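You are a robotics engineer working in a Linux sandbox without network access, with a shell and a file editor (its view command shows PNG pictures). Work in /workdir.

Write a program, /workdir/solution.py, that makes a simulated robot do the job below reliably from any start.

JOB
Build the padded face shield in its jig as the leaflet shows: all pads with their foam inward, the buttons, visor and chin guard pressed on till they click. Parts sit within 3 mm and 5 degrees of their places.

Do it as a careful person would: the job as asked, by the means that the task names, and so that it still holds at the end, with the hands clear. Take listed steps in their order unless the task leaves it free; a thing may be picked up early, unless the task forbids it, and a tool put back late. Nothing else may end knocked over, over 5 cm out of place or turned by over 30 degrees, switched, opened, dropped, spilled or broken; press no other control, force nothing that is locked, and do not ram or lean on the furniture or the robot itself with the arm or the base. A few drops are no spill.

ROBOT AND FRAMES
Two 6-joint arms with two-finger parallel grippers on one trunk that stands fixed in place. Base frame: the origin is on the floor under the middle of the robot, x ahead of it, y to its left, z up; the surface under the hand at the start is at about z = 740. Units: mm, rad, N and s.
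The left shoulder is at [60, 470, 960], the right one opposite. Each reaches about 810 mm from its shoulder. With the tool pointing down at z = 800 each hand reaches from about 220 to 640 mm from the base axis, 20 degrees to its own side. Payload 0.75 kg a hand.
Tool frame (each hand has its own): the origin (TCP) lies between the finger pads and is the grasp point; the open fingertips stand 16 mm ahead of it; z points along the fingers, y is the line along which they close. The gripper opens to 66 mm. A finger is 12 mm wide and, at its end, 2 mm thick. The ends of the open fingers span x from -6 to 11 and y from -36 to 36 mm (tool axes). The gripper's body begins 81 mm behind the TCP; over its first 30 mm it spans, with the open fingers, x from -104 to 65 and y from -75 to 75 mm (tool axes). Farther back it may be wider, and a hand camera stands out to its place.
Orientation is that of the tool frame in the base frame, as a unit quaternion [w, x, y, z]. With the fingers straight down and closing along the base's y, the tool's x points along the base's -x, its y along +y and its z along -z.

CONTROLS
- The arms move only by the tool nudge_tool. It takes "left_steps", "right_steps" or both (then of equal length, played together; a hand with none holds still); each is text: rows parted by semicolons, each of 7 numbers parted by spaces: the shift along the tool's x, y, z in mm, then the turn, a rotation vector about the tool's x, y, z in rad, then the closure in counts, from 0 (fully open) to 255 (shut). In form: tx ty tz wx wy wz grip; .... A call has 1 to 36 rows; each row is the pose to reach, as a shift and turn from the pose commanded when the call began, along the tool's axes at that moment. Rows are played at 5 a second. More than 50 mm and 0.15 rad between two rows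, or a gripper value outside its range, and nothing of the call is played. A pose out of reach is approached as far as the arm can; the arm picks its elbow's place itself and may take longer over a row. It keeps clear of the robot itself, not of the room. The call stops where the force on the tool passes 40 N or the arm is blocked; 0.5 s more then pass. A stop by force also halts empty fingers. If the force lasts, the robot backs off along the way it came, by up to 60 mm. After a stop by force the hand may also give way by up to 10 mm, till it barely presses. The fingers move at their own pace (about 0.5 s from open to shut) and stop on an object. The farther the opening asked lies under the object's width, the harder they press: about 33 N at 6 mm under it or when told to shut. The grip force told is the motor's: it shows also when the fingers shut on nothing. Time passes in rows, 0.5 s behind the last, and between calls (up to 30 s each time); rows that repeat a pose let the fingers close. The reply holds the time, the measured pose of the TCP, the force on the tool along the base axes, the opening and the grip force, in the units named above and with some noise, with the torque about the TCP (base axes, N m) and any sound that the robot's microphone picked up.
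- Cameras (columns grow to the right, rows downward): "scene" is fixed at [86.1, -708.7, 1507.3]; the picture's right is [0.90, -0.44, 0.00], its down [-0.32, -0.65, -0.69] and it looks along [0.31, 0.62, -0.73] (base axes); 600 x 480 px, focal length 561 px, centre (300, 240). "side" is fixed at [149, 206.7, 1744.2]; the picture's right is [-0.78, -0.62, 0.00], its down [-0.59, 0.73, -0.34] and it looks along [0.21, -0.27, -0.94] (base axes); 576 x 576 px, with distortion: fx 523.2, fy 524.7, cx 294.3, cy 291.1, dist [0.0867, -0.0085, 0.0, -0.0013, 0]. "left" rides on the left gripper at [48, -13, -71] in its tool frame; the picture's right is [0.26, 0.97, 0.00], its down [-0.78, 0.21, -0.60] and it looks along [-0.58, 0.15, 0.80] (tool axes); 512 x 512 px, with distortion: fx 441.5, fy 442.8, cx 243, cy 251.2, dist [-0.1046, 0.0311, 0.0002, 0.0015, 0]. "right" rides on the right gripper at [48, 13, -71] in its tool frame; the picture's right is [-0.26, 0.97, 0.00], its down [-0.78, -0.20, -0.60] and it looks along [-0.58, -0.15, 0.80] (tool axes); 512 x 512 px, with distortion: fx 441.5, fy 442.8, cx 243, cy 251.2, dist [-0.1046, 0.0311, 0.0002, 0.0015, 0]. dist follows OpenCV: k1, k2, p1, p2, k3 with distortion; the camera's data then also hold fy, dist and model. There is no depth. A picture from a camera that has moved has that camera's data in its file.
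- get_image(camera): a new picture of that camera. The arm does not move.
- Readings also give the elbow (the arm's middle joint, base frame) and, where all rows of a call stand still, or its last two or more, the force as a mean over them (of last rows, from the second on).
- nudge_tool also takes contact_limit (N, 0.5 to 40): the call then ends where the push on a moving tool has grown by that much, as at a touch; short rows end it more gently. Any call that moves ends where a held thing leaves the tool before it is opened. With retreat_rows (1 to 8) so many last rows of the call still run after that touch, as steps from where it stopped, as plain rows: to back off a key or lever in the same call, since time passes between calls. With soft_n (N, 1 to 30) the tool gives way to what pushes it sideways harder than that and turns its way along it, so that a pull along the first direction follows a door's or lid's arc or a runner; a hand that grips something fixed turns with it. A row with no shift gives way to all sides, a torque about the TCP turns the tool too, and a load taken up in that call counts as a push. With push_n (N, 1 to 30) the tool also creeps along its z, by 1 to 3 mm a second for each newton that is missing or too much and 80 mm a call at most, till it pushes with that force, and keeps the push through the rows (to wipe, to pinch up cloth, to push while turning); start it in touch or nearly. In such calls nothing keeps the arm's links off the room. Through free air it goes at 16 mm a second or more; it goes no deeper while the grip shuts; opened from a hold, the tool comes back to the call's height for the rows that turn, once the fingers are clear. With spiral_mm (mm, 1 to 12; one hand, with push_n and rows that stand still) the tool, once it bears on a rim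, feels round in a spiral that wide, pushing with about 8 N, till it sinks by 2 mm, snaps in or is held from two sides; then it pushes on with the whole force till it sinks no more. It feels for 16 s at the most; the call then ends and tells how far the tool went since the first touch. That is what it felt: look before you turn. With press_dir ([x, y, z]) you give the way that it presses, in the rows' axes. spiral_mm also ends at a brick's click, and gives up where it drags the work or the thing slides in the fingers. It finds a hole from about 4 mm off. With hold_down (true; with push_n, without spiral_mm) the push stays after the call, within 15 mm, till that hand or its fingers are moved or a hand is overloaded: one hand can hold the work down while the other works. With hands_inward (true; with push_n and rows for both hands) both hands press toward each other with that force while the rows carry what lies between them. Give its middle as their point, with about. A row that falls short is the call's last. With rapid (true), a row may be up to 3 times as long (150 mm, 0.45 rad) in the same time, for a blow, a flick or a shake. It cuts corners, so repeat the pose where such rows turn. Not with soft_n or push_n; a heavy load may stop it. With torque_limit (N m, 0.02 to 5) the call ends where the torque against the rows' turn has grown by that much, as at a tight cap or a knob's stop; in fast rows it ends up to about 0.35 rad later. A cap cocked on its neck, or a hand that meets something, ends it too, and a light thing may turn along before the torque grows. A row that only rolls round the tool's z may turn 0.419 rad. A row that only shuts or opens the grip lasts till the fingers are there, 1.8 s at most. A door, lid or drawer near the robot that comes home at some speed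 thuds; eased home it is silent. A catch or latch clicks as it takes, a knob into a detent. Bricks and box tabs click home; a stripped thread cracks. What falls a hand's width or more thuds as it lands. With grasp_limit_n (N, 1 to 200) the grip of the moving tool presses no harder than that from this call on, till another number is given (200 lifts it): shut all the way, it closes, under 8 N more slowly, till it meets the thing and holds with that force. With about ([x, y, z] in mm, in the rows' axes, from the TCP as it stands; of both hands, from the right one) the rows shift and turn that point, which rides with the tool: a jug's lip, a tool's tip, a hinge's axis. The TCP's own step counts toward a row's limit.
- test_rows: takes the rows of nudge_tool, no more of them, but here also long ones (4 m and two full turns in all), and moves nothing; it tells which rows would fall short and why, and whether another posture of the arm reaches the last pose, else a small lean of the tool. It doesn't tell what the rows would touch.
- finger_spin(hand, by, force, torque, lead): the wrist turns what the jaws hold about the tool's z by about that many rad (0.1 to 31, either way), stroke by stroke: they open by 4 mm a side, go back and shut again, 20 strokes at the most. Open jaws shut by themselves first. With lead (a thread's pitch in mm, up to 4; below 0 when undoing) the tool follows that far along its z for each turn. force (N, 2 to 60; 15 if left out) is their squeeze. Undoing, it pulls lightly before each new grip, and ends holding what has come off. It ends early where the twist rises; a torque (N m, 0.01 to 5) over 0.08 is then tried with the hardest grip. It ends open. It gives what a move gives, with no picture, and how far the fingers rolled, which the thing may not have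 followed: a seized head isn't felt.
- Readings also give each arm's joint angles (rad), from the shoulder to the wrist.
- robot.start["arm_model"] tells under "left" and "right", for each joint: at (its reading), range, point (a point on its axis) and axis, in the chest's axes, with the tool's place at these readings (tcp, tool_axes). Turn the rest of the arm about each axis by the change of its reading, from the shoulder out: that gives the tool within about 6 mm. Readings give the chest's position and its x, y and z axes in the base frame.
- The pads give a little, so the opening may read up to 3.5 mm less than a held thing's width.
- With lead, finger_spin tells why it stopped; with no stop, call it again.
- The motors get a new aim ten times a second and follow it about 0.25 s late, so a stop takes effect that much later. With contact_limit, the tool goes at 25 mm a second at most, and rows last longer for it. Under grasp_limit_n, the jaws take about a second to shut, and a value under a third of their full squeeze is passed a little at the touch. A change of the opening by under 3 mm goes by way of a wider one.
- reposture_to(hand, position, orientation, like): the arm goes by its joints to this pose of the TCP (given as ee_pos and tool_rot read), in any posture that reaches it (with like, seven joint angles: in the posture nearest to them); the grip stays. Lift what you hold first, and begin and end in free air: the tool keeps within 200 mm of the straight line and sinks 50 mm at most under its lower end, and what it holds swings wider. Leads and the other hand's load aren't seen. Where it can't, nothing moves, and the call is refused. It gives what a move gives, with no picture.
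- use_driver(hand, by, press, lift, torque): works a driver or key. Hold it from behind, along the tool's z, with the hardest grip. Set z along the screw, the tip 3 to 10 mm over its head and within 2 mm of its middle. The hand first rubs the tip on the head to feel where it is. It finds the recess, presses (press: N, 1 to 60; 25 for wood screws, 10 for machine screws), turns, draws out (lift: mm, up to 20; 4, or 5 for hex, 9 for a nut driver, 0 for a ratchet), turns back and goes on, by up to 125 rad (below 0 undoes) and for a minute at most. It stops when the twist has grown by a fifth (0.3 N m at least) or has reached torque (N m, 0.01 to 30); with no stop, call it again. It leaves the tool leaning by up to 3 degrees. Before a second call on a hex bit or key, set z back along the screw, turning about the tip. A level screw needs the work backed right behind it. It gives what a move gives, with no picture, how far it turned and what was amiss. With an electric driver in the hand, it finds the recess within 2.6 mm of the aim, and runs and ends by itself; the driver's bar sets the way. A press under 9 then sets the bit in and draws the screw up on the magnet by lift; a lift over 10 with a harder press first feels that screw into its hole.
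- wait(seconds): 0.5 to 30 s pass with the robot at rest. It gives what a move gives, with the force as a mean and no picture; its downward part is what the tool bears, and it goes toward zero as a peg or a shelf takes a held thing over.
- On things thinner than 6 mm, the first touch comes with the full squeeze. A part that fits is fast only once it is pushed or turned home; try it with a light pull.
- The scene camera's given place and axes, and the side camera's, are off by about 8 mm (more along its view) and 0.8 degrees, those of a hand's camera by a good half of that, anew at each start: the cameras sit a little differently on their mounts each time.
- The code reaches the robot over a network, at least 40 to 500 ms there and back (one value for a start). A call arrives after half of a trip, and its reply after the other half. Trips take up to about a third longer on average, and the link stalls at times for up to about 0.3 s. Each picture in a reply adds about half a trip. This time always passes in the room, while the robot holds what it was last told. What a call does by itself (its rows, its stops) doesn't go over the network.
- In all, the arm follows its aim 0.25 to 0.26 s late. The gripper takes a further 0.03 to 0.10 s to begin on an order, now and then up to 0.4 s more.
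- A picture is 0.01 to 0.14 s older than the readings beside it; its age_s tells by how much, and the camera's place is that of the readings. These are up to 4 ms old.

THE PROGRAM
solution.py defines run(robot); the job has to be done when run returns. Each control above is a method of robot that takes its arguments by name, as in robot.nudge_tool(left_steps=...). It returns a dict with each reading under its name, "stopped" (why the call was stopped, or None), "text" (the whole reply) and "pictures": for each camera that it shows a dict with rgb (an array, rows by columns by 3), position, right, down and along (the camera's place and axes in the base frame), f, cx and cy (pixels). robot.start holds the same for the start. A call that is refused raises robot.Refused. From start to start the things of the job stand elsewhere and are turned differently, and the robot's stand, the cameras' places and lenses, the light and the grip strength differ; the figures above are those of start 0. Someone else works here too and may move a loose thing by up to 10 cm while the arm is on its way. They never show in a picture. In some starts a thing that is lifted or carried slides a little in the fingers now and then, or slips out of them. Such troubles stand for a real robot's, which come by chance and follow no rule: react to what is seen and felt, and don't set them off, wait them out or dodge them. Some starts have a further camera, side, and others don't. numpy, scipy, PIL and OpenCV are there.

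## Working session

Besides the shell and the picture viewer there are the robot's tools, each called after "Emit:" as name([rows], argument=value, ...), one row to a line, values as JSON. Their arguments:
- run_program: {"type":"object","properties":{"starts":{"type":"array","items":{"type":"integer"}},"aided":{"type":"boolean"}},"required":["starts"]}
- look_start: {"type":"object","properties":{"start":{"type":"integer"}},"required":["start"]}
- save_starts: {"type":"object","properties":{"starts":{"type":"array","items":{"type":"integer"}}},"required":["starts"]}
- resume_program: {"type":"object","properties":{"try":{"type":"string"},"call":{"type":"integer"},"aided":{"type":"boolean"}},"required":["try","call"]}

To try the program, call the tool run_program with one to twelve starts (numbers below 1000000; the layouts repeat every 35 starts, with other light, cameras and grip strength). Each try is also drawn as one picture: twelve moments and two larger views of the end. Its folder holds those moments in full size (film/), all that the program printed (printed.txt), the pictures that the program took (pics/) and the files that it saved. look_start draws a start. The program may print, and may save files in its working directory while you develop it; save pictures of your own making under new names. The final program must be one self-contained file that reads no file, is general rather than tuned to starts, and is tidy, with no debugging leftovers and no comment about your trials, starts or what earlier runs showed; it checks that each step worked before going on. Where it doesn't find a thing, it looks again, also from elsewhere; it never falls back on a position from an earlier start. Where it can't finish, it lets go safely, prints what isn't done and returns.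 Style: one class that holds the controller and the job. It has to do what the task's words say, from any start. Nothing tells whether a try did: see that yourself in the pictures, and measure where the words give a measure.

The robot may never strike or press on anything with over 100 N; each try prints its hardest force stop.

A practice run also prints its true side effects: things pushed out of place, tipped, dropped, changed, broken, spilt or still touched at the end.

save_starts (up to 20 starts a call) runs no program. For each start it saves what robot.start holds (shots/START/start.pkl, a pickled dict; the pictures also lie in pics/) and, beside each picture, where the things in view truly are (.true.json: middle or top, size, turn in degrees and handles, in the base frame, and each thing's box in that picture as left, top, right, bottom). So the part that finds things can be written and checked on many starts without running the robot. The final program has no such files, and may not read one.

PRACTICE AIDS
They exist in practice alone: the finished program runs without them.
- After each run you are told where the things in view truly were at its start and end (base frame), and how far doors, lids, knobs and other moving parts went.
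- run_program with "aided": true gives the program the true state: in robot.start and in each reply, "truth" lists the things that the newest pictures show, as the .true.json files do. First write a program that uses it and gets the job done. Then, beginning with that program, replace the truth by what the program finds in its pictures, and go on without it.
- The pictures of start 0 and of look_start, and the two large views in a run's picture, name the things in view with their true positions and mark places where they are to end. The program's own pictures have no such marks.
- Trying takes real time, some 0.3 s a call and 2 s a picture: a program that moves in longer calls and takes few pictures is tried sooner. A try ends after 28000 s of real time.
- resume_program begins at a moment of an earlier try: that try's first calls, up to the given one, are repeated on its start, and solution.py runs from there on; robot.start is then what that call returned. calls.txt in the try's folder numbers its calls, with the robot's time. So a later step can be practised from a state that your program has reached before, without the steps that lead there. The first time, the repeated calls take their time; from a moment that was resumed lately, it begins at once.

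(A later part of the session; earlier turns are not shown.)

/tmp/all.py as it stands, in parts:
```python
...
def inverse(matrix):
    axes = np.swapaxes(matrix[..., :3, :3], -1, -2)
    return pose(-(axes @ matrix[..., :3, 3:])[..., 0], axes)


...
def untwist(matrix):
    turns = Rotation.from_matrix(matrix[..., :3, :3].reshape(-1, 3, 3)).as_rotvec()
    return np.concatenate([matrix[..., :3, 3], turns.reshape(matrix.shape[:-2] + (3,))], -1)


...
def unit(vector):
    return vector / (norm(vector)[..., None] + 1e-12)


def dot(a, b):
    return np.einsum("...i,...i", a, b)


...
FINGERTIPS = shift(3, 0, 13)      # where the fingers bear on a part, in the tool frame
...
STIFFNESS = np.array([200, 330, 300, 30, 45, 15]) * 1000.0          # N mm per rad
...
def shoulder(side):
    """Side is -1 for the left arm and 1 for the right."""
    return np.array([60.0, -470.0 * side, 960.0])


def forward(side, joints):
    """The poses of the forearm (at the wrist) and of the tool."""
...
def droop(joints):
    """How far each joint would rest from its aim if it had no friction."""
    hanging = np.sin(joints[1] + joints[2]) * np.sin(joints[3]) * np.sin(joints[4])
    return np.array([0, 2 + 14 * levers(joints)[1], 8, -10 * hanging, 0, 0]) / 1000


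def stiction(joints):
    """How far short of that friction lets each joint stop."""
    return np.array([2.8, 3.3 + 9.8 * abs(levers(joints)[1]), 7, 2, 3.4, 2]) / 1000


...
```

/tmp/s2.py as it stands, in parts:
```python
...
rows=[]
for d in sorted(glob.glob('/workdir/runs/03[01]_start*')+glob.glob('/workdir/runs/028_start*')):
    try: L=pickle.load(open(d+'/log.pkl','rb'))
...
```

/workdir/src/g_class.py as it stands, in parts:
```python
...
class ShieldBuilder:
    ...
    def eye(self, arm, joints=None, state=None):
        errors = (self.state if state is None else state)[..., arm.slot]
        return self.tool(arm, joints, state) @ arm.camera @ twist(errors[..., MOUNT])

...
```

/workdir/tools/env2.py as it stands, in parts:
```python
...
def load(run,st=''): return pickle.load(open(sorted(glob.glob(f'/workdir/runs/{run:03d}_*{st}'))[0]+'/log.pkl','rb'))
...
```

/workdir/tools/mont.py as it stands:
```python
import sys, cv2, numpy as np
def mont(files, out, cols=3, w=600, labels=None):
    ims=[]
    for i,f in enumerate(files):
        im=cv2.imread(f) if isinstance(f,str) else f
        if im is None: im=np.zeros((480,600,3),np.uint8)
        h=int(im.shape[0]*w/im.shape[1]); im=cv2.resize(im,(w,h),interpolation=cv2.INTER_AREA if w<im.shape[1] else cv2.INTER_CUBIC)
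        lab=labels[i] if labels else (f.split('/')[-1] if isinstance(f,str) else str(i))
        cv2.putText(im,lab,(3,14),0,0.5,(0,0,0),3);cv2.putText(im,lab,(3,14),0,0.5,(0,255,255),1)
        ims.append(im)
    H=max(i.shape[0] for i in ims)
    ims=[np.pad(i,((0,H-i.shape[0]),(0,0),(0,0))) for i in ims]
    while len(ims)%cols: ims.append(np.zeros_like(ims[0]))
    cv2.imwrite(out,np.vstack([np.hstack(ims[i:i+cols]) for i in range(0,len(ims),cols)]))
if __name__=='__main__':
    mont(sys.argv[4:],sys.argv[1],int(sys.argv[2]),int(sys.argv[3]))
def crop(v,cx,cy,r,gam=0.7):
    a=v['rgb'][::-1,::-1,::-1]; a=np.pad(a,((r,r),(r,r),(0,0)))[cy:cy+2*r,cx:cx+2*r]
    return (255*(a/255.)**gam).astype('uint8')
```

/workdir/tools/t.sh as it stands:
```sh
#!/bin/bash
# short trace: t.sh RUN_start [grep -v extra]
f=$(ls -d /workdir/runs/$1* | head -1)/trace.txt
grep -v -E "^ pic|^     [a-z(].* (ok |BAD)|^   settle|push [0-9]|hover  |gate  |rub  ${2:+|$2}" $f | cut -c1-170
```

```bash
cd /workdir && for s in 103 117 122 128; do echo == $s; tools/t.sh 033_start$s | awk '/=====/{p=$3} p=="temple"' | grep -v 'lineup\|picked' | cut -c1-125; done
```

```text
== 103
   #541 ===== temple pad left cost 2.7 w 18.0 lean 14 cant 0 skew 0 [515.  63.]
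      pressed  #586 (-2.7 -0.9 3.1 | -0.8 -0.6 yaw 0.5) doubt 0.65 sdz 0.7 F [ 3.2 -1.3 -1.6] gap 17.4
   #591 refind temple pad right False 
   #598 refind temple pad right True (-2.3 0.8 1.5 | 8.1 10.5 yaw 2.5)
      end5     #598 (-8.2 0.5 2.7 | 4.4 13.6 yaw 1.2) doubt 2.20 sdz 1.5
Setback: the temple pad is not home.
   #605 ===== temple pad left cost 2.0 w 18.0 lean 21 cant 0 skew 0 [370. 200.]
      pressed  #646 (-4.4 1.7 2.6 | 0.1 0.2 yaw -0.1) doubt 0.58 sdz 0.6 F [12.3 -7.8  4.8] gap 17.4
   #651 refind temple pad right True (-4.3 2.7 3.0 | -0.2 12.9 yaw 1.0)
      end5     #658 (-7.3 -0.8 2.4 | -4.5 14.9 yaw -0.3) doubt 0.17 sdz 0.2
Setback: the temple pad is not home.
   #663 ===== temple pad left cost 1.7 w 18.0 lean 7 cant 0 skew -0 [368. 201.]
      stuck    #690 (-1.9 1.5 12.1 | -0.1 0.2 yaw -0.2) doubt 0.39 sdz 0.4 F [-6.3  5.  12.2] gap 17.2
      stuck    #703 (-1.9 2.0 11.5 | 0.3 -0.3 yaw 0.1) doubt 0.33 sdz 0.3 F [ 3.9 -2.1  9.7] gap 17.2
      stuck    #715 (-2.3 3.4 11.3 | 0.8 -0.1 yaw 0.2) doubt 0.42 sdz 0.4 F [ 5.1 -4.   9. ] gap 17.2
      pressed  #738 (-2.6 1.0 -0.8 | -0.1 -0.0 yaw -0.4) doubt 0.56 sdz 0.6 F [ 6.6 -3.1  5.2] gap 17.2
      end2     #743 (-1.8 0.8 -0.6 | 0.5 0.8 yaw -0.3) doubt 0.30 sdz 0.2
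   #747 stopover 7.7 temple pad [308. -69.]
   #747 ===== temple pad right cost 5.8 w 24.0 lean 35 cant 0 skew -0 [ 383. -142.]
   #777 ===== temple pad left cost 1.9 w 18.0 lean 14 cant 0 skew 0 [311. -69.]
      pressed  #811 (-0.5 -0.9 0.0 | -0.5 0.6 yaw 0.1) doubt 0.47 sdz 0.5 F [ 3.1 -4.8  3.9] gap 17.4
      end2     #816 (0.4 0.0 0.1 | -2.5 0.8 yaw -0.0) doubt 0.25 sdz 0.2
== 117
   #395 ===== temple pad right cost 5.5 w 24.0 lean 14 cant 0 skew -0 [ 256. -146.]
      stuck    #429 (-0.6 -0.5 13.6 | -0.8 -0.1 yaw 0.2) doubt 0.39 sdz 0.4 F [3.8 4.2 1.8] gap 22.8
      stuck    #447 (-1.4 -1.8 17.4 | -0.9 1.2 yaw -0.3) doubt 0.33 sdz 0.3 F [12.6 15.8  3.7] gap 22.8
      stuck    #460 (-1.6 -1.3 17.4 | -0.2 0.6 yaw 0.2) doubt 0.45 sdz 0.5 F [1.5 2.1 3.4] gap 22.8
      stuck    #473 (-1.6 -4.0 17.8 | -1.1 0.7 yaw -0.2) doubt 0.30 sdz 0.3 F [1.6 3.  3.9] gap 22.8
      pressed  #494 (0.5 0.6 2.5 | -0.2 0.6 yaw 0.2) doubt 0.65 sdz 0.6 F [-10.6 -12.2   2.9] gap 22.8
      end2     #499 (0.3 -0.8 0.8 | -4.4 0.5 yaw 0.3) doubt 0.25 sdz 0.2
   #503 ===== temple pad right cost 4.1 w 24.0 lean 0 cant 0 skew 0 [ 273. -107.]
   #522 refind temple pad left False 
      pressed  #541 (0.8 1.0 0.4 | 0.2 -0.9 yaw 0.2) doubt 0.43 sdz 0.5 F [1.3 2.  2.1] gap 22.8
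      end2     #546 (0.5 -0.6 0.3 | -4.1 0.1 yaw 0.3) doubt 0.21 sdz 0.2
== 122
   #446 ===== temple pad right cost 3.4 w 18.0 lean 21 cant 0 skew 0 [ 495. -169.]
      stuck    #478 (-0.4 0.3 11.7 | -1.1 0.0 yaw 0.3) doubt 0.58 sdz 0.6 F [ 8.4 17.6  2.8] gap 17.3
      stuck    #495 (-0.0 0.3 9.3 | -0.8 0.5 yaw 0.3) doubt 0.47 sdz 0.4 F [ 8.2 16.8  4.2] gap 17.3
      stuck    #509 (0.7 2.6 9.6 | -0.1 0.3 yaw -0.0) doubt 0.59 sdz 0.6 F [ -8.8 -15.9   8.2] gap 17.3
      pressed  #527 (2.4 -1.1 0.5 | -0.4 -0.3 yaw 0.5) doubt 0.66 sdz 0.6 F [ 9.7 19.9  0.7] gap 17.3
   #531 refind temple pad right False 
      end3     #535 (2.0 -0.3 0.7 | -1.9 -0.5 yaw 2.3) doubt 0.22 sdz 0.2
   #538 ===== temple pad right cost 1.8 w 18.0 lean 14 cant 0 skew 0 [ 220. -147.]
      pressed  #582 (-1.3 -0.1 -0.1 | 1.8 0.2 yaw 0.1) doubt 0.55 sdz 0.5 F [6.8 9.2 1.3] gap 17.3
   #586 refind temple pad right False 
      end3     #590 (-1.1 -0.1 -0.4 | 0.0 0.6 yaw -0.6) doubt 0.23 sdz 0.2
== 128
   #484 ===== temple pad right cost 3.1 w 18.0 lean 21 cant 0 skew 0 [ 604. -350.]
      stuck    #517 (-1.1 -1.5 17.2 | -0.2 -0.5 yaw 0.2) doubt 0.42 sdz 0.4 F [ 7.7 15.3  6.7] gap 17.4
      stuck    #534 (0.5 -1.7 15.9 | -0.8 0.3 yaw -0.2) doubt 0.39 sdz 0.4 F [-5.2 -9.6  1.4] gap 17.4
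      stuck    #548 (-0.2 0.9 12.1 | -0.1 0.3 yaw -0.2) doubt 0.32 sdz 0.3 F [-2.4 -3.8  4. ] gap 17.4
      pressed  #571 (1.0 -0.4 0.5 | -0.6 -0.8 yaw -0.1) doubt 0.60 sdz 0.6 F [-1.2 -3.3  2.3] gap 17.4
   #575 refind temple pad right True (-0.0 -1.2 -5.7 | -7.2 1.2 yaw -0.5)
      end2     #576 (-0.1 -2.9 1.0 | -11.2 0.9 yaw -1.1) doubt 0.35 sdz 0.2
   #579 ===== temple pad right cost 1.5 w 18.0 lean 0 cant 0 skew 0 [ 537. -307.]
      pressed  #609 (-0.3 -0.9 0.3 | 0.1 -0.6 yaw -0.2) doubt 0.44 sdz 0.4 F [-6.2 -6.2  2.2] gap 17.1
      end2     #614 (-0.5 0.3 -0.2 | -0.3 0.1 yaw -0.4) doubt 0.28 sdz 0.2
```

```bash
cd /workdir && awk '/#395 =====/,/#503 =====/' runs/033_start117/trace.txt | cut -c1-125 | grep -v '^     [a-z].* ok  share' | sed -n '14,62p'; cat > /tmp/s5.py <<'E'
exec(open('/workdir/tools/env2.py').read())
np.set_printoptions(precision=1,suppress=True,linewidth=200)
L=pickle.load(open('/workdir/runs/%s/log.pkl'%sys.argv[1],'rb')); a,b=map(int,sys.argv[2:4])
for name,q,ch,aim,q2,push,a0,n in L['steps']:
    if a<=n<=b: print(n,'p%d'%push,'ch',(ch*1000).round(),'got',((q2-q)*1000).round(),'q2-aim',((q2-aim)*1000).round()); qq=q2
print(stiction(qq)*1000,droop(qq)*1000,qq.round(2).tolist())
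E
python3 /tmp/s5.py 033_start117 418 448
```

```text
      push 0   #412 (152.4 192.8 22.7 | -0.1 -0.2 yaw 5.3) doubt 1.10 sdz 1.1 F [ 0.3  1.8 -6.4] gap 22.8
 pic o097_r #413 (261.3 -156.8 793.6 | -0.2 -13.9 yaw 95.2) gap 22.8
      lineup   #413 (152.4 191.2 22.7 | -1.1 -0.3 yaw 5.4) doubt 0.81 sdz 1.0 F [ 0.3  1.8 -6.4] gap 22.8
 pic o098_r #415 (410.3 34.2 796.0 | -0.2 -12.4 yaw 90.0) gap 22.8
 pic o099_l #417 (265.9 54.3 941.0 | -16.9 12.4 yaw -168.9) gap 65.4
      hover    #417 (3.0 0.9 23.4 | -0.5 -0.7 yaw 0.4) doubt 0.26 sdz 0.4 F [-6.8 -9.9  2.7] gap 22.8
      push 0   #418 (2.0 0.3 11.1 | -0.6 -0.6 yaw 0.0) doubt 0.36 sdz 0.5 F [ -8.5 -11.7   4.5] gap 22.8
      push 0   #419 (-0.2 -1.0 13.9 | -0.7 -0.2 yaw 0.0) doubt 0.39 sdz 0.5 F [ 8.6 10.4 -0.8] gap 22.8
      push 0   #420 (-0.1 -0.6 13.7 | -0.6 -0.3 yaw 0.0) doubt 0.40 sdz 0.5 F [ 3.   5.1 -2.1] gap 22.8
   settle 3 calls, left 0.60 [0.13 0.52 0.33]
 pic o100_r #421 (412.4 36.0 784.7 | 0.2 -12.6 yaw 89.9) gap 22.8
 pic o101_l #422 (265.8 53.2 941.4 | -17.1 12.4 yaw -168.9) gap 65.4
      push 0   #423 (0.2 0.1 16.1 | -0.4 -0.2 yaw -0.1) doubt 0.27 sdz 0.3 F [1.  1.8 0.5] gap 22.8
      push 0   #424 (-0.2 -0.1 14.8 | -0.5 0.0 yaw 0.1) doubt 0.30 sdz 0.4 F [ 9.8 10.9 -0.2] gap 22.8
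      push 0   #425 (0.6 -0.3 11.6 | -0.8 -0.1 yaw 0.1) doubt 0.35 sdz 0.4 F [10.4 11.7 -0.2] gap 22.8
      push 0   #426 (0.6 -0.2 11.7 | -0.8 -0.1 yaw 0.1) doubt 0.35 sdz 0.4 F [-2.7 -3.3 -2.6] gap 22.8
      push 0   #427 (-0.6 -0.6 14.2 | -0.9 -0.1 yaw 0.2) doubt 0.38 sdz 0.4 F [-10.5 -12.   -1.1] gap 22.8
   settle 5 calls, left 1.06 [0.63 0.54 2.26]
      gate     #427 (-0.6 -0.6 14.2 | -0.9 -0.1 yaw 0.2) doubt 0.38 sdz 0.4 F [-10.5 -12.   -1.1] gap 22.8
      push 0   #428 (-0.6 -0.6 14.3 | -0.9 -0.1 yaw 0.2) doubt 0.38 sdz 0.4 F [-6.8 -9.4  2.8] gap 22.8
      push 3   #429 (-0.6 -0.5 13.6 | -0.8 -0.1 yaw 0.2) doubt 0.39 sdz 0.4 F [3.8 4.2 1.8] gap 22.8
      stuck    #429 (-0.6 -0.5 13.6 | -0.8 -0.1 yaw 0.2) doubt 0.39 sdz 0.4 F [3.8 4.2 1.8] gap 22.8
      push 0   #430 (-0.7 -1.4 18.9 | -0.9 -0.2 yaw 0.4) doubt 0.43 sdz 0.5 F [-0.2 -0.8 -5.6] gap 22.8
      lineup   #430 (-0.7 -1.4 18.9 | -0.9 -0.2 yaw 0.4) doubt 0.43 sdz 0.5 F [-0.2 -0.8 -5.6] gap 22.8
 pic o102_r #432 (414.3 37.0 800.3 | 0.7 -12.3 yaw 90.2) gap 22.8
 pic o103_l #435 (418.6 123.8 804.3 | -18.4 43.4 yaw 105.4) gap 65.4
      hover    #435 (-2.8 -1.9 32.7 | 0.5 1.1 yaw -0.0) doubt 0.30 sdz 0.2 F [ 3.8  4.7 -4.6] gap 22.8
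      push 0   #436 (-2.6 -3.1 21.1 | -0.4 1.5 yaw -0.1) doubt 0.46 sdz 0.4 F [4.2 4.2 3.1] gap 22.8
      push 0   #437 (-2.4 -3.1 20.7 | -0.4 1.4 yaw -0.1) doubt 0.47 sdz 0.5 F [4.4 4.2 2.8] gap 22.8
      push 0   #438 (-1.3 -1.4 17.3 | -0.1 1.2 yaw -0.0) doubt 0.49 sdz 0.5 F [5.9 8.1 1.1] gap 22.8
   settle 3 calls, left 2.16 [1.17 1.47 3.95]
 pic o104_r #439 (413.3 37.3 788.8 | 1.1 -13.1 yaw 90.3) gap 22.8
 pic o105_l #440 (417.9 123.7 803.4 | -18.6 43.2 yaw 105.6) gap 65.4
      push 0   #441 (-1.4 -2.1 17.5 | -0.7 1.2 yaw 0.1) doubt 0.26 sdz 0.3 F [5.2 6.1 0.8] gap 22.8
      push 0   #442 (-1.5 -2.1 17.5 | -0.7 1.2 yaw 0.1) doubt 0.26 sdz 0.3 F [5.4 6.1 3.3] gap 22.8
      push 0   #443 (-1.5 -2.1 17.5 | -0.7 1.2 yaw 0.1) doubt 0.26 sdz 0.3 F [4.5 4.5 3.2] gap 22.8
      push 0   #444 (-1.6 -2.1 17.5 | -0.7 1.2 yaw -0.1) doubt 0.27 sdz 0.3 F [3.6 5.6 2.5] gap 22.8
      push 0   #445 (-1.6 -2.1 17.5 | -0.7 1.2 yaw -0.1) doubt 0.27 sdz 0.3 F [4.1 4.8 3. ] gap 22.8
   settle 5 calls, left 2.97 [1.46 2.12 5.59]
      gate     #445 (-1.6 -2.1 17.5 | -0.7 1.2 yaw -0.1) doubt 0.27 sdz 0.3 F [4.1 4.8 3. ] gap 22.8
      push 0   #446 (-1.5 -2.2 17.5 | -0.8 1.2 yaw -0.2) doubt 0.30 sdz 0.3 F [ 9.  10.8  1.2] gap 22.8
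      push 3   #447 (-1.4 -1.8 17.4 | -0.9 1.2 yaw -0.3) doubt 0.33 sdz 0.3 F [12.6 15.8  3.7] gap 22.8
      stuck    #447 (-1.4 -1.8 17.4 | -0.9 1.2 yaw -0.3) doubt 0.33 sdz 0.3 F [12.6 15.8  3.7] gap 22.8
      push 0   #448 (-0.5 -1.2 20.6 | -0.7 1.0 yaw -0.1) doubt 0.37 sdz 0.4 F [ 2.1  2.3 -7.3] gap 22.8
      push 0   #449 (-0.7 1.1 15.5 | -0.3 1.3 yaw -0.1) doubt 0.41 sdz 0.4 F [-1.5 -2.6  3.4] gap 22.8
      push 0   #450 (0.9 2.2 14.6 | -0.1 0.8 yaw -0.2) doubt 0.42 sdz 0.4 F [ 3.9  4.4 -2.8] gap 22.8
      push 0   #451 (1.6 1.4 13.8 | -0.2 0.8 yaw 0.1) doubt 0.43 sdz 0.4 F [ 9.4 10.6 -2.2] gap 22.8
   settle 3 calls, left 1.74 [-1.69 -0.25  0.45]
 pic o106_r #452 (410.9 34.6 785.3 | 0.7 -13.0 yaw 90.4) gap 22.8
418 p0 ch [ -0.  17.   0.  -7. -27.   5.] got [  0.  21.  -0.  -1. -24.   3.] q2-aim [ 0. 11.  8.  7.  7. -4.]
419 p0 ch [-0.  0. -6. -7. -0. -0.] got [ -1.   3. -15.  -3.   6.   1.] q2-aim [-1. 28.  5.  4.  6.  1.]
420 p0 ch [-0. -0.  0. -2.  3. -0.] got [-0.  0. -0.  0.  2. -0.] q2-aim [-0. 26.  8.  2. -4. -0.]
423 p0 ch [-0. -0.  0. -2.  2. -5.] got [-1. -5.  1.  1.  7. -7.] q2-aim [-1. 21.  9.  3.  2.  0.]
424 p0 ch [ -0.   0.  12.  -0. -16.  -5.] got [ 0.  0.  5. -2. -8. -4.] q2-aim [ 0. 26. -6. -4. 11.  4.]
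425 p0 ch [ -0.   0.   8.   1. -10.  -0.] got [ -0.   1.  10.   6. -13.  -4.] q2-aim [-0. 26.  3.  0.  0. -4.]
426 p0 ch [-0. -0. -0. -3. -0.  3.] got [-0. -1.  1.  0. -0. -0.] q2-aim [-0. 25.  9.  2. -0. -6.]
427 p0 ch [-0. -0. -0. -2. -0.  4.] got [-2.  0. -8.  1.  7. -2.] q2-aim [-2. 26. -0.  3.  7. -8.]
428 p0 ch [ -0.  -0.  12.   1. -11.  -0.] got [ 0. -0. -0. -0.  0.  0.] q2-aim [  0.  25. -11.  -6.  15.   0.]
429 p3 ch [ -0.  -0.  12.   1. -11.  -0.] got [-0.  3. -4.  0.  3. -1.] q2-aim [ -0.  23. -17.  -0.  15.  -1.]
430 p0 ch [-0. -6. -2. -1.  8.  1.] got [  0.  -3. -12.   1.  15.  -1.] q2-aim [ 1. 45.  3.  0.  4. -4.]
436 p0 ch [ -0.  -0.  67.   9. -72.  -8.] got [  0.  -2.  47.   8. -63.  -8.] q2-aim [  0.  24. -19.  -6.  13.   2.]
437 p0 ch [ -0.   0.  24.   2. -13.  -0.] got [-1.  2. -3.  2.  3. -1.] q2-aim [ -1.  28. -26.  -3.  20.  -1.]
438 p0 ch [ -0.   0.  22.  -0. -11.  -0.] got [ 0.  0.  9. -1. -4. -1.] q2-aim [  0.  26. -12.  -3.  11.  -1.]
441 p0 ch [ -0.   0.  18.  -2. -12.  -0.] got [-1. -3.  7.  3. -7. -6.] q2-aim [-1. 22. -9.  4.  8. -6.]
442 p0 ch [ -0.  -0.  18.  -0. -11.   4.] got [-0.  0. -1. -0.  0. -0.] q2-aim [ -0.  26. -17.  -2.  15.  -6.]
443 p0 ch [ -0.  -0.  17.  -0. -11.   3.] got [0. 0. 0. 0. 0. 0.] q2-aim [  0.  25. -16.  -2.  14.  -5.]
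444 p0 ch [ -0.  -0.  17.  -0. -11.   3.] got [ 0. -0.  1. -0. -1.  3.] q2-aim [  0.  25. -16.  -2.  13.  -2.]
445 p0 ch [ -0.   0.  17.  -0. -10.  -0.] got [0. 0. 0. 0. 0. 0.] q2-aim [  0.  25. -16.  -2.  14.   0.]
446 p0 ch [-0.  0.  9. -0. -0.  4.] got [-0. -3.  6.  2. -5.  1.] q2-aim [-0. 23. -3.  0. -5. -5.]
447 p3 ch [-0.  0. 10. -1. -0. -0.] got [-0. -4.  9.  1. -7. -0.] q2-aim [ -0.  15.  -2.   6. -10.  -1.]
448 p0 ch [-0. -6. -2. -1.  8.  1.] got [ 0. -4. -4. -1. 14.  0.] q2-aim [ 1. 44. 12. -1.  3. -3.]
[ 2.8 19.7  7.   2.   3.4  2. ] [ 0.  25.4  8.  -2.2  0.   0. ] [0.88, 1.03, 0.79, 0.25, 1.13, 2.39]
```

```bash
cd /workdir && cat > /tmp/s6.py <<'E'
exec(open('/workdir/tools/env2.py').read())
np.set_printoptions(precision=1,suppress=True,linewidth=200)
L=pickle.load(open('/workdir/runs/%s/log.pkl'%sys.argv[1],'rb')); a,b=map(int,sys.argv[2:4]); log=L['log']
for name,q,ch,aim,q2,push,a0,n in L['steps']:
    if a<=n<=b:
        side=-1 if name=='left' else 1; o=log[n-1][2]
        T=forward(side,q2+1e-4*np.eye(7,6,-1))[1]; J=np.c_[(T[1:,:3,3]-T[0,:3,3]),untwist(T[1:]@inverse(T[0]))[:,3:]]/1e-4
        w=np.r_[o[name+'_contact_force'],np.array(o[name+'_torque'])*1000]
        tau=J@w
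        Ta=forward(side,aim)[1]
        print(n,'q2-aim-droop',((q2-aim-droop(q2))*1000).round(),'tau/K',(tau/STIFFNESS*1000).round(),'aimpos',Ta[:3,3],'pos',T[0,:3,3],[l[:80] for l in o['text'].split('\n') if not l.startswith(('left','right','time_s','chest','stops so far'))],o['time_s'])
E
python3 /tmp/s6.py 033_start117 418 448
```

```text
418 q2-aim-droop [  0. -15.  -0.   9.   7.  -4.] tau/K [ 1.  0.  9. -3. 67.  1.] aimpos [422.2  35.6 796.5] pos [417.8  32.5 787.3] [] 633.0
419 q2-aim-droop [-1.  3. -3.  6.  6.  1.] tau/K [ -3.  -4. -10.   7. -50.   3.] aimpos [424.7  38.8 809.4] pos [419.9  33.7 790. ] [] 633.8
420 q2-aim-droop [-0.  0. -0.  4. -4. -0.] tau/K [  1.  -0.  -4.   8. -32.   0.] aimpos [423.2  37.3 808.1] pos [419.8  33.3 789.9] [] 634.7
423 q2-aim-droop [-1. -5.  1.  5.  2.  0.] tau/K [ 1. -1. -1.  6. -2.  3.] aimpos [423.2  38.  807.8] pos [419.6  33.4 792.3] [] 636.2
424 q2-aim-droop [  0.   0. -14.  -2.  11.   4.] tau/K [ -5.  -6. -12.   2. -57.   1.] aimpos [423.   37.4 805.4] pos [420.   33.5 790.9] [] 637.1
425 q2-aim-droop [-0.  1. -5.  3.  0. -4.] tau/K [ -5.  -7. -13.  -1. -60.  -4.] aimpos [422.7  37.8 805.2] pos [419.4  33.7 787.7] [] 637.9
426 q2-aim-droop [-0. -1.  1.  5. -0. -6.] tau/K [ 1.  6.  6. -9. 13. -2.] aimpos [423.7  38.2 806. ] pos [419.4  33.6 787.8] [] 638.8
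427 q2-aim-droop [-2.  0. -8.  6.  7. -8.] tau/K [ 5.  9. 14. -7. 63. -2.] aimpos [423.7  38.2 806.1] pos [420.6  33.9 790.3] [] 639.6
428 q2-aim-droop [  0.  -0. -19.  -3.  15.   0.] tau/K [ 0.  1.  8. -8. 53.  1.] aimpos [422.9  37.7 803.4] pos [420.6  33.9 790.4] [] 640.5
429 q2-aim-droop [ -0.  -3. -25.   2.  15.  -1.] tau/K [ -2.  -6.  -6.   6. -21.   0.] aimpos [422.1  35.4 798.5] pos [420.6  33.8 789.8] [] 641.3
430 q2-aim-droop [ 1. 19. -5.  3.  4. -4.] tau/K [ -1.  10.   6. -15.   0.  -4.] aimpos [426.5  40.8 824.4] pos [420.6  34.7 795.1] [] 642.3
436 q2-aim-droop [  0.  -2. -27.  -4.  13.   2.] tau/K [ -3.  -8.  -8.  -0. -22.  -1.] aimpos [422.1  37.7 806.4] pos [421.8  36.3 797.4] [] 656.4
437 q2-aim-droop [ -1.   2. -34.  -1.  20.  -1.] tau/K [ -3.  -7.  -7.  -2. -21.  -3.] aimpos [422.1  37.7 806.4] pos [421.7  36.3 797.1] [] 657.2
438 q2-aim-droop [  0.   0. -20.  -1.  11.  -1.] tau/K [  0.  -6.  -9.   6. -37.  -3.] aimpos [422.5  37.4 806.5] pos [420.6  34.8 793.8] [] 658.1
441 q2-aim-droop [ -1.  -3. -17.   6.   8.  -6.] tau/K [ -2.  -5.  -7.   1. -28.  -3.] aimpos [422.7  37.2 804.5] pos [420.9  35.2 793.7] [] 662.5
442 q2-aim-droop [ -0.   0. -25.   0.  15.  -6.] tau/K [ -2.  -9. -10.   1. -31.  -4.] aimpos [422.5  37.2 804.6] pos [421.   35.2 793.7] [] 663.3
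443 q2-aim-droop [  0.  -0. -24.   0.  14.  -5.] tau/K [ -3.  -8.  -8.  -0. -24.  -4.] aimpos [422.6  37.2 804.7] pos [421.   35.2 793.7] [] 664.2
444 q2-aim-droop [  0.  -0. -24.  -0.  13.  -2.] tau/K [  1.  -7.  -8.   8. -24.  -1.] aimpos [422.6  37.2 804.7] pos [421.   35.2 793.7] [] 665.0
445 q2-aim-droop [  0.  -0. -24.   0.  14.   0.] tau/K [ -1.  -8.  -8.   2. -24.  -4.] aimpos [422.6  37.2 804.7] pos [421.   35.2 793.7] [] 665.9
446 q2-aim-droop [ -0.  -3. -11.   2.  -5.  -5.] tau/K [ -3.  -9. -14.   1. -62.  -8.] aimpos [421.9  36.9 806.9] pos [421.   35.2 793.7] [] 666.7
447 q2-aim-droop [ -0. -10. -10.   8. -10.  -1.] tau/K [ -3. -17. -21.  10. -86.  -6.] aimpos [421.4  34.3 801.8] pos [420.9  34.8 793.6] [] 667.5
448 q2-aim-droop [ 1. 18.  4.  2.  3. -3.] tau/K [ -1.  11.   4. -14. -16.  -3.] aimpos [426.7  41.7 828.2] pos [419.9  34.3 796.9] [] 668.6
```

```bash
cd /workdir && sed -i "s#glob.glob('/workdir/runs/03\[01\]_start\*')#glob.glob('/workdir/runs/03[013]_start*')#" /tmp/s2.py && python3 /tmp/s2.py | head -1 && cat > /tmp/s7.py <<'E'
exec(open('/workdir/tools/env2.py').read())
np.set_printoptions(precision=2,suppress=True,linewidth=200)
rows=pickle.load(open('/tmp/steps.pkl','rb'))
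key=np.array([r[0]+r[1] for r in rows]); q,ch,aim,q2,a0=(np.array([r[i] for r in rows]) for i in (2,3,4,5,6)); got=q2-q
side=np.array([-1 if r[1]=='left' else 1 for r in rows])
def tip(Q): return np.array([(forward(s,x)[1]@FINGERTIPS)[:3,3] for s,x in zip(side,Q)])
P0,Pw,Pg=tip(q),tip(q+ch),tip(q2); err=Pg-Pw; rad=unit((P0-np.array([shoulder(s) for s in side]))*(1,1,0))
er=dot(err,rad); ez=err[:,2]; et=np.cross(rad,err)[:,2]; mad=lambda r:1.48*np.median(abs(r))
for lo,hi in ((0.3,0.7),(0.7,0.95),(0.95,1.3),(1.3,1.8),(1.8,2.8)):
    e=(q[:,2]>lo)&(q[:,2]<=hi); mv=abs(ch)>1e-7
    for nm,m in (('wrist only',~mv[:,1]&~mv[:,2]),('lift',mv[:,1]&~mv[:,2]),('elbow',~mv[:,1]&mv[:,2]),('both',mv[:,1]&mv[:,2])):
        m=m&e
        if m.sum()<8: continue
        d=m&((Pw-P0)[:,2]<-2)
        print(lo,hi,'%-10s'%nm,'%4d'%m.sum(),'mad r %.2f t %.2f z %.2f'%(mad(er[m]),mad(et[m]),mad(ez[m])),' down: n %d'%d.sum(),'z err',np.percentile(ez[d],[10,50,90]) if d.sum()>4 else '','r err',np.percentile(er[d],[10,50,90]) if d.sum()>4 else '')
E
python3 /tmp/s7.py
```

```text
5265
0.3 0.7 wrist only   29 mad r 0.75 t 0.36 z 0.84  down: n 2 z err  r err 
0.3 0.7 elbow        72 mad r 1.60 t 0.50 z 4.90  down: n 55 z err [-0.28  3.73  5.64] r err [-0.34  1.21  2.87]
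0.3 0.7 both         10 mad r 1.06 t 0.58 z 2.47  down: n 8 z err [-2.15 -0.76  2.27] r err [-1.87 -0.62  0.38]
0.7 0.95 wrist only  560 mad r 0.67 t 0.48 z 0.52  down: n 2 z err  r err 
0.7 0.95 lift        172 mad r 1.11 t 0.68 z 2.17  down: n 169 z err [-2.81 -0.02  2.01] r err [-1.52 -0.3   1.1 ]
0.7 0.95 elbow       517 mad r 1.24 t 0.48 z 2.95  down: n 308 z err [-1.27  2.27  4.56] r err [-1.04  0.55  2.44]
0.7 0.95 both         72 mad r 1.75 t 0.73 z 1.74  down: n 67 z err [-2.32 -0.88  0.17] r err [-2.54 -1.1   0.39]
0.95 1.3 wrist only  954 mad r 0.59 t 0.44 z 0.33  down: n 4 z err  r err 
0.95 1.3 lift        465 mad r 1.20 t 0.50 z 1.63  down: n 458 z err [-1.88  0.14  2.27] r err [-1.26  0.15  1.59]
0.95 1.3 elbow       489 mad r 1.04 t 0.42 z 2.50  down: n 301 z err [-0.71  2.12  3.69] r err [-0.61  0.61  1.85]
0.95 1.3 both         90 mad r 1.36 t 0.73 z 1.00  down: n 88 z err [-1.78 -0.33  0.79] r err [-2.21 -0.65  0.71]
1.3 1.8 wrist only  486 mad r 0.67 t 0.45 z 0.32  down: n 0 z err  r err 
1.3 1.8 lift        457 mad r 1.12 t 0.45 z 1.16  down: n 431 z err [-1.41  0.05  1.47] r err [-1.29  0.15  1.54]
1.3 1.8 elbow        85 mad r 1.61 t 0.40 z 1.81  down: n 64 z err [-0.31  1.39  2.7 ] r err [-0.21  1.06  2.36]
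1.3 1.8 both         35 mad r 0.94 t 0.63 z 0.69  down: n 35 z err [-0.89  0.25  1.2 ] r err [-0.59  0.56  1.28]
1.8 2.8 wrist only  285 mad r 0.77 t 0.46 z 0.40  down: n 2 z err  r err 
1.8 2.8 lift        449 mad r 1.06 t 0.54 z 0.85  down: n 415 z err [-0.95  0.21  1.15] r err [-0.93  0.28  1.56]
1.8 2.8 elbow        17 mad r 2.86 t 0.47 z 1.27  down: n 17 z err [0.22 0.86 1.97] r err [1.02 1.93 3.25]
1.8 2.8 both         16 mad r 2.25 t 0.54 z 0.65  down: n 13 z err [-0.42  0.26  1.03] r err [0.12 1.15 1.76]
```

```bash
cd /workdir && awk '/#541 =====/,/#663 =====/' runs/033_start103/trace.txt | cut -c1-125 | awk '/lineup/{p=1} p' | head -95
```

```text
      lineup   #555 (-154.5 138.1 28.5 | -0.1 1.0 yaw 4.8) doubt 0.47 sdz 0.7 F [ 17.4 -17.2  -4.8] gap 17.4
 pic o136_l #557 (362.9 197.9 802.3 | 1.1 -13.9 yaw -0.8) gap 17.4
     frame ok  share 0.83 n 52 surprise 1.5 [-0.8  0.5 -0.4] [0.  0.1 0. ]
     temple pad ok  share 1.00 n 36 surprise 0.7 [-0.1 -0.1  0. ] [-0.5  0.4  0.2]
     jig ok  share 0.72 n 44 surprise 0.6 [0.1 0.  0.2] [-0.  -0.1  0.1]
     strap ok  share 0.76 n 67 surprise 2.0 [ 0.   0.2 -0.2] [-0.   0.  -0.1]
 pic o137_r #560 (361.9 58.9 943.1 | -33.3 -13.5 yaw -29.3) gap 66.0
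     frame ok  share 0.95 n 393 surprise 2.1 [0.1 0.  0.5] [-0.   0.   0.3]
     temple pad ok  share 1.00 n 34 surprise 7.2 [-0.9 -0.2  0.3] [-0.4  0.1 -0. ]
     jig ok  share 0.95 n 195 surprise 2.0 [-0.1 -0.  -0.2] [ 0.   0.  -0.1]
     strap ok  share 0.96 n 99 surprise 2.2 [0.  0.2 0.1] [ 0.  0. -0.]
      hover    #560 (-2.1 0.2 31.4 | -0.6 0.6 yaw 0.3) doubt 0.26 sdz 0.4 F [ 5.  -4.9 -4.2] gap 17.4
      push 0   #561 (-0.9 -0.3 13.5 | -1.1 -0.0 yaw 0.2) doubt 0.41 sdz 0.5 F [-3.2  2.6  3.5] gap 17.4
      push 0   #562 (-0.7 -0.7 13.9 | -1.1 -0.2 yaw 0.5) doubt 0.43 sdz 0.5 F [-3.   2.6 -2.6] gap 17.4
      push 0   #563 (0.5 -0.5 13.7 | -1.2 -0.5 yaw 0.1) doubt 0.46 sdz 0.5 F [-3.2  3.  -3.1] gap 17.4
   settle 3 calls, left 0.82 [-0.46  0.5   0.34]
 pic o138_l #564 (361.5 198.1 785.5 | 0.6 -13.0 yaw -1.2) gap 17.4
     frame ok  share 0.83 n 48 surprise 5.6 [ 0.6  0.2 -0. ] [0.  0.1 0.3]
     temple pad ok  share 0.94 n 46 surprise 1.4 [ 0.   0.1 -0.2] [ 0.4  0.4 -0.1]
     jig ok  share 0.63 n 40 surprise 2.4 [-0.1 -0.2 -0. ] [-0.1  0.1 -0.1]
     strap ok  share 0.98 n 82 surprise 2.0 [ 0.   0.1 -0.2] [-0.   0.  -0.1]
 pic o139_r #565 (361.9 59.6 943.5 | -33.4 -13.6 yaw -29.4) gap 66.0
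     frame ok  share 0.91 n 312 surprise 17.6 [0.1 0.3 0.1] [-0.  -0.   0.3]
     temple pad BAD share 0.73 n 11 surprise 0.2 [-0.   0.  -0.1] [ 0. -0.  0.]
     jig ok  share 0.99 n 171 surprise 4.3 [-0.1 -0.2 -0.1] [-0.   0.  -0.1]
     strap ok  share 0.97 n 74 surprise 0.8 [0.  0.1 0.1] [ 0.  0. -0.]
      push 0   #566 (-0.4 -0.2 14.3 | -0.6 -0.1 yaw 0.3) doubt 0.24 sdz 0.4 F [-3.5  2.3 -1.2] gap 17.4
      push 0   #567 (-0.4 1.0 12.1 | -0.4 -0.2 yaw 0.1) doubt 0.29 sdz 0.4 F [-4.9  5.2  2.3] gap 17.4
      push 0   #568 (-0.4 -0.5 12.2 | -0.9 -0.2 yaw 0.2) doubt 0.33 sdz 0.4 F [ 1.2 -0.2 -1.1] gap 17.4
      push 0   #569 (-0.5 -0.4 12.3 | -0.9 -0.2 yaw 0.2) doubt 0.33 sdz 0.4 F [ 0.2 -0.7 -1.4] gap 17.4
      push 0   #570 (-0.6 -0.3 12.4 | -0.9 -0.2 yaw 0.3) doubt 0.33 sdz 0.4 F [-2.3  2.8 -2.2] gap 17.4
   settle 5 calls, left 0.74 [0.59 0.29 0.5 ]
      gate     #570 (-0.6 -0.3 12.4 | -0.9 -0.2 yaw 0.3) doubt 0.33 sdz 0.4 F [-2.3  2.8 -2.2] gap 17.4
      push 0   #571 (0.2 -0.1 9.1 | -0.8 -0.4 yaw 0.3) doubt 0.36 sdz 0.4 F [-7.2  6.3  2.4] gap 17.4
      push 0   #572 (0.6 0.2 6.0 | -0.8 -0.6 yaw 0.3) doubt 0.38 sdz 0.5 F [-3.1  2.2  4.6] gap 17.4
      push 0   #573 (-0.7 -0.5 6.3 | -1.0 -0.3 yaw 0.2) doubt 0.40 sdz 0.5 F [ 0.4  1.3 -3. ] gap 17.4
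      push 3   #574 (0.7 0.3 6.1 | -0.9 -0.7 yaw 0.1) doubt 0.43 sdz 0.5 F [-0.1  0.2 -1.8] gap 17.4
      gate     #574 (0.7 0.3 6.1 | -0.9 -0.7 yaw 0.1) doubt 0.43 sdz 0.5 F [-0.1  0.2 -1.8] gap 17.4
      push 0   #575 (0.0 -0.6 6.1 | -1.1 -0.6 yaw 0.2) doubt 0.45 sdz 0.5 F [-1.5  3.4 -1.2] gap 17.4
      push 3   #576 (-0.9 0.2 5.2 | -0.6 0.0 yaw 0.2) doubt 0.49 sdz 0.5 F [ 2.8 -3.3  1.8] gap 17.4
      gate     #576 (-0.9 0.2 5.2 | -0.6 0.0 yaw 0.2) doubt 0.49 sdz 0.5 F [ 2.8 -3.3  1.8] gap 17.4
      push 0   #577 (-0.4 -0.2 3.1 | -0.5 0.0 yaw 0.4) doubt 0.50 sdz 0.6 F [-5.5  5.5  9. ] gap 17.4
      push 0   #578 (-0.9 0.1 3.0 | -0.5 0.1 yaw 0.4) doubt 0.51 sdz 0.6 F [-7.   6.7 12.6] gap 17.4
      push 3   #579 (-1.4 0.9 2.9 | -0.4 0.1 yaw 0.1) doubt 0.52 sdz 0.6 F [-6.6  8.1 14.2] gap 17.4
      push 3   #580 (-0.8 0.8 3.2 | -0.3 -0.5 yaw 0.1) doubt 0.55 sdz 0.6 F [0.8 0.8 1.9] gap 17.4
      push 3   #581 (-1.5 1.1 3.0 | -0.3 -0.2 yaw 0.0) doubt 0.56 sdz 0.6 F [-6.7  5.  11.7] gap 17.4
      push 3   #582 (-1.6 1.2 3.1 | -0.3 -0.1 yaw 0.1) doubt 0.56 sdz 0.6 F [ 6.6 -5.1  2.9] gap 17.4
      push 3   #583 (-2.3 0.9 3.0 | -0.3 -0.1 yaw -0.2) doubt 0.57 sdz 0.6 F [-7.8  5.2 12. ] gap 17.4
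      push 3   #584 (2.7 0.4 3.1 | 0.1 0.1 yaw 0.1) doubt 0.60 sdz 0.6 F [ 7.4 -7.  -3.9] gap 17.4
      push 3   #585 (-6.4 1.5 3.0 | 0.3 0.2 yaw -0.3) doubt 0.63 sdz 0.7 F [-9.1  7.3  9.5] gap 17.4
      push 3   #586 (-2.7 -0.9 3.1 | -0.8 -0.6 yaw 0.5) doubt 0.65 sdz 0.7 F [ 3.2 -1.3 -1.6] gap 17.4
      pressed  #586 (-2.7 -0.9 3.1 | -0.8 -0.6 yaw 0.5) doubt 0.65 sdz 0.7 F [ 3.2 -1.3 -1.6] gap 17.4
      push 1   #587 (-2.1 -0.9 3.2 | -1.0 -0.8 yaw 0.4) doubt 0.65 sdz 0.7 F [-2.3  1.8 -2.6] gap 17.4
 pic o140_l #590 (365.4 197.1 812.4 | 0.4 -12.1 yaw -0.5) gap 27.3
     frame ok  share 0.87 n 71 surprise 24.5 [-1.7  0.7 -0.1] [0.1 0.3 0.7]
     temple pad ok  share 0.84 n 47 surprise 20.4 [-3.1  1.2 -4.5] [-1.9  0.  -1.7]
     jig ok  share 0.70 n 51 surprise 34.2 [ 0.5 -0.3 -0.9] [-0.2 -0.3 -0.2]
     strap ok  share 0.98 n 100 surprise 6.7 [ 0.  -0.   0.6] [-0.2  0.2 -0. ]
 pic o141_r #591 (362.8 60.6 942.8 | -33.5 -13.7 yaw -29.4) gap 66.0
     frame BAD share 0.90 n 381 surprise 54.1 [-1.4  0.4  0. ] [-0.   0.   0.7]
     temple pad BAD share 0.38 n 32 surprise 9.9 [ 0.7 -1.1  2.2] [-0.9 -0.1  0.1]
     jig ok  share 0.90 n 191 surprise 1.3 [-0.2  0.1 -0.3] [ 0.  0. -0.]
     strap ok  share 0.94 n 89 surprise 16.3 [-0.5 -0.1  0.5] [-0.  0.  0.]
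     temple pad BAD share 0.66 n 50 surprise 9.4 [-0.6  0.3  5.4] [ 2.  10.4 10.3]
   #591 refind temple pad right False 
 pic o142_l #594 (345.4 207.5 822.6 | -24.2 -12.2 yaw -142.1) gap 27.3
     frame ok  share 0.85 n 134 surprise 19.0 [-1.   0.9  0. ] [-0.1 -0.   0.8]
     temple pad ok  share 0.72 n 53 surprise 7.6 [-0.8 -1.   1.9] [-1.4  0.8  0.6]
     jig ok  share 0.82 n 65 surprise 32.3 [ 0.2 -0.3  0.1] [-0.1  0.3 -0.4]
 pic o143_l #596 (395.4 223.6 821.8 | 9.3 -44.8 yaw -93.3) gap 27.3
     frame ok  share 0.59 n 62 surprise 25.6 [-0.3  1.2  1.5] [0.1 0.3 0.8]
     temple pad ok  share 0.69 n 70 surprise 18.6 [-0.9  0.6 -0.2] [0.5 3.1 0.2]
     jig ok  share 0.82 n 67 surprise 34.1 [ 0.1 -0.2 -1. ] [-0.1 -0.6 -0.2]
     strap ok  share 0.97 n 105 surprise 1.1 [-0.   0.1  0.1] [-0.   0.1 -0.1]
 pic o144_r #598 (364.9 95.2 872.9 | -33.1 -13.9 yaw -29.3) gap 66.0
     frame ok  share 0.95 n 278 surprise 12.0 [-1.1  0.5 -0.2] [-0.  -0.1  0.6]
     temple pad BAD share 0.45 n 27 surprise 5.2 [-0.1 -0.3  0.7] [-0.2  0.5  0.1]
     jig BAD share 0.88 n 132 surprise 54.2 [ 0.7 -0.3  0. ] [-0.2  0.  -0.4]
     strap ok  share 0.98 n 105 surprise 1.9 [ 0.1  0.1 -0. ] [-0.   0.  -0.1]
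     temple pad ok  share 0.87 n 46 surprise 6.3 [-2.3  0.8  1.5] [ 8.  10.6  1.7]
   #598 refind temple pad right True (-2.3 0.8 1.5 | 8.1 10.5 yaw 2.5)
      end5     #598 (-8.2 0.5 2.7 | 4.4 13.6 yaw 1.2) doubt 2.20 sdz 1.5
Setback: the temple pad is not home.
 pic o145_l #605 (307.3 157.3 940.2 | 6.9 -43.4 yaw 84.2) gap 66.0
     jig ok  share 0.82 n 347 surprise 0.3 [-0.1  0.1 -0. ] [ 0.1 -0.1 -0. ]
     frame BAD share 0.95 n 459 surprise 55.1 [-0.6  0.5 -0.4] [0.  0.1 0.4]
     strap BAD share 0.52 n 46 surprise 6.7 [-0.4 -0.1  0.1] [ 0.  -0.1  0. ]
     wide pad ok  share 0.85 n 64 surprise 5.2 [ 0.5 -0.  -0.6] [0.2 0.6 0.1]
     wide pad ok  share 0.74 n 81 surprise 18.7 [ 0.6  0.5 -0.2] [3.3 1.2 0.9]
     wide pad ok  share 0.80 n 64 surprise 21.5 [-0.2  0.6 -0.8] [0.7 1.2 0.9]
     wide pad BAD share 0.24 n 11 surprise 5.8 [ 0.3 -0.3 -0. ] [0.3 0.1 0.1]
     temple pad ok  share 0.81 n 46 surprise 1.3 [-0.1  0.9  0.3] [ 0.5  0.5 -0.1]
     button ok  share 1.00 n 28 surprise 3.1 [-0.3 -0.1  0.2] [-0.2  0.2  0.1]
     button ok  share 1.00 n 25 surprise 13.0 [ 0.4  0.8 -0.5] [-0.9  0.1  0.1]
   #605 ===== temple pad left cost 2.0 w 18.0 lean 21 cant 0 skew 0 [370. 200.]
```

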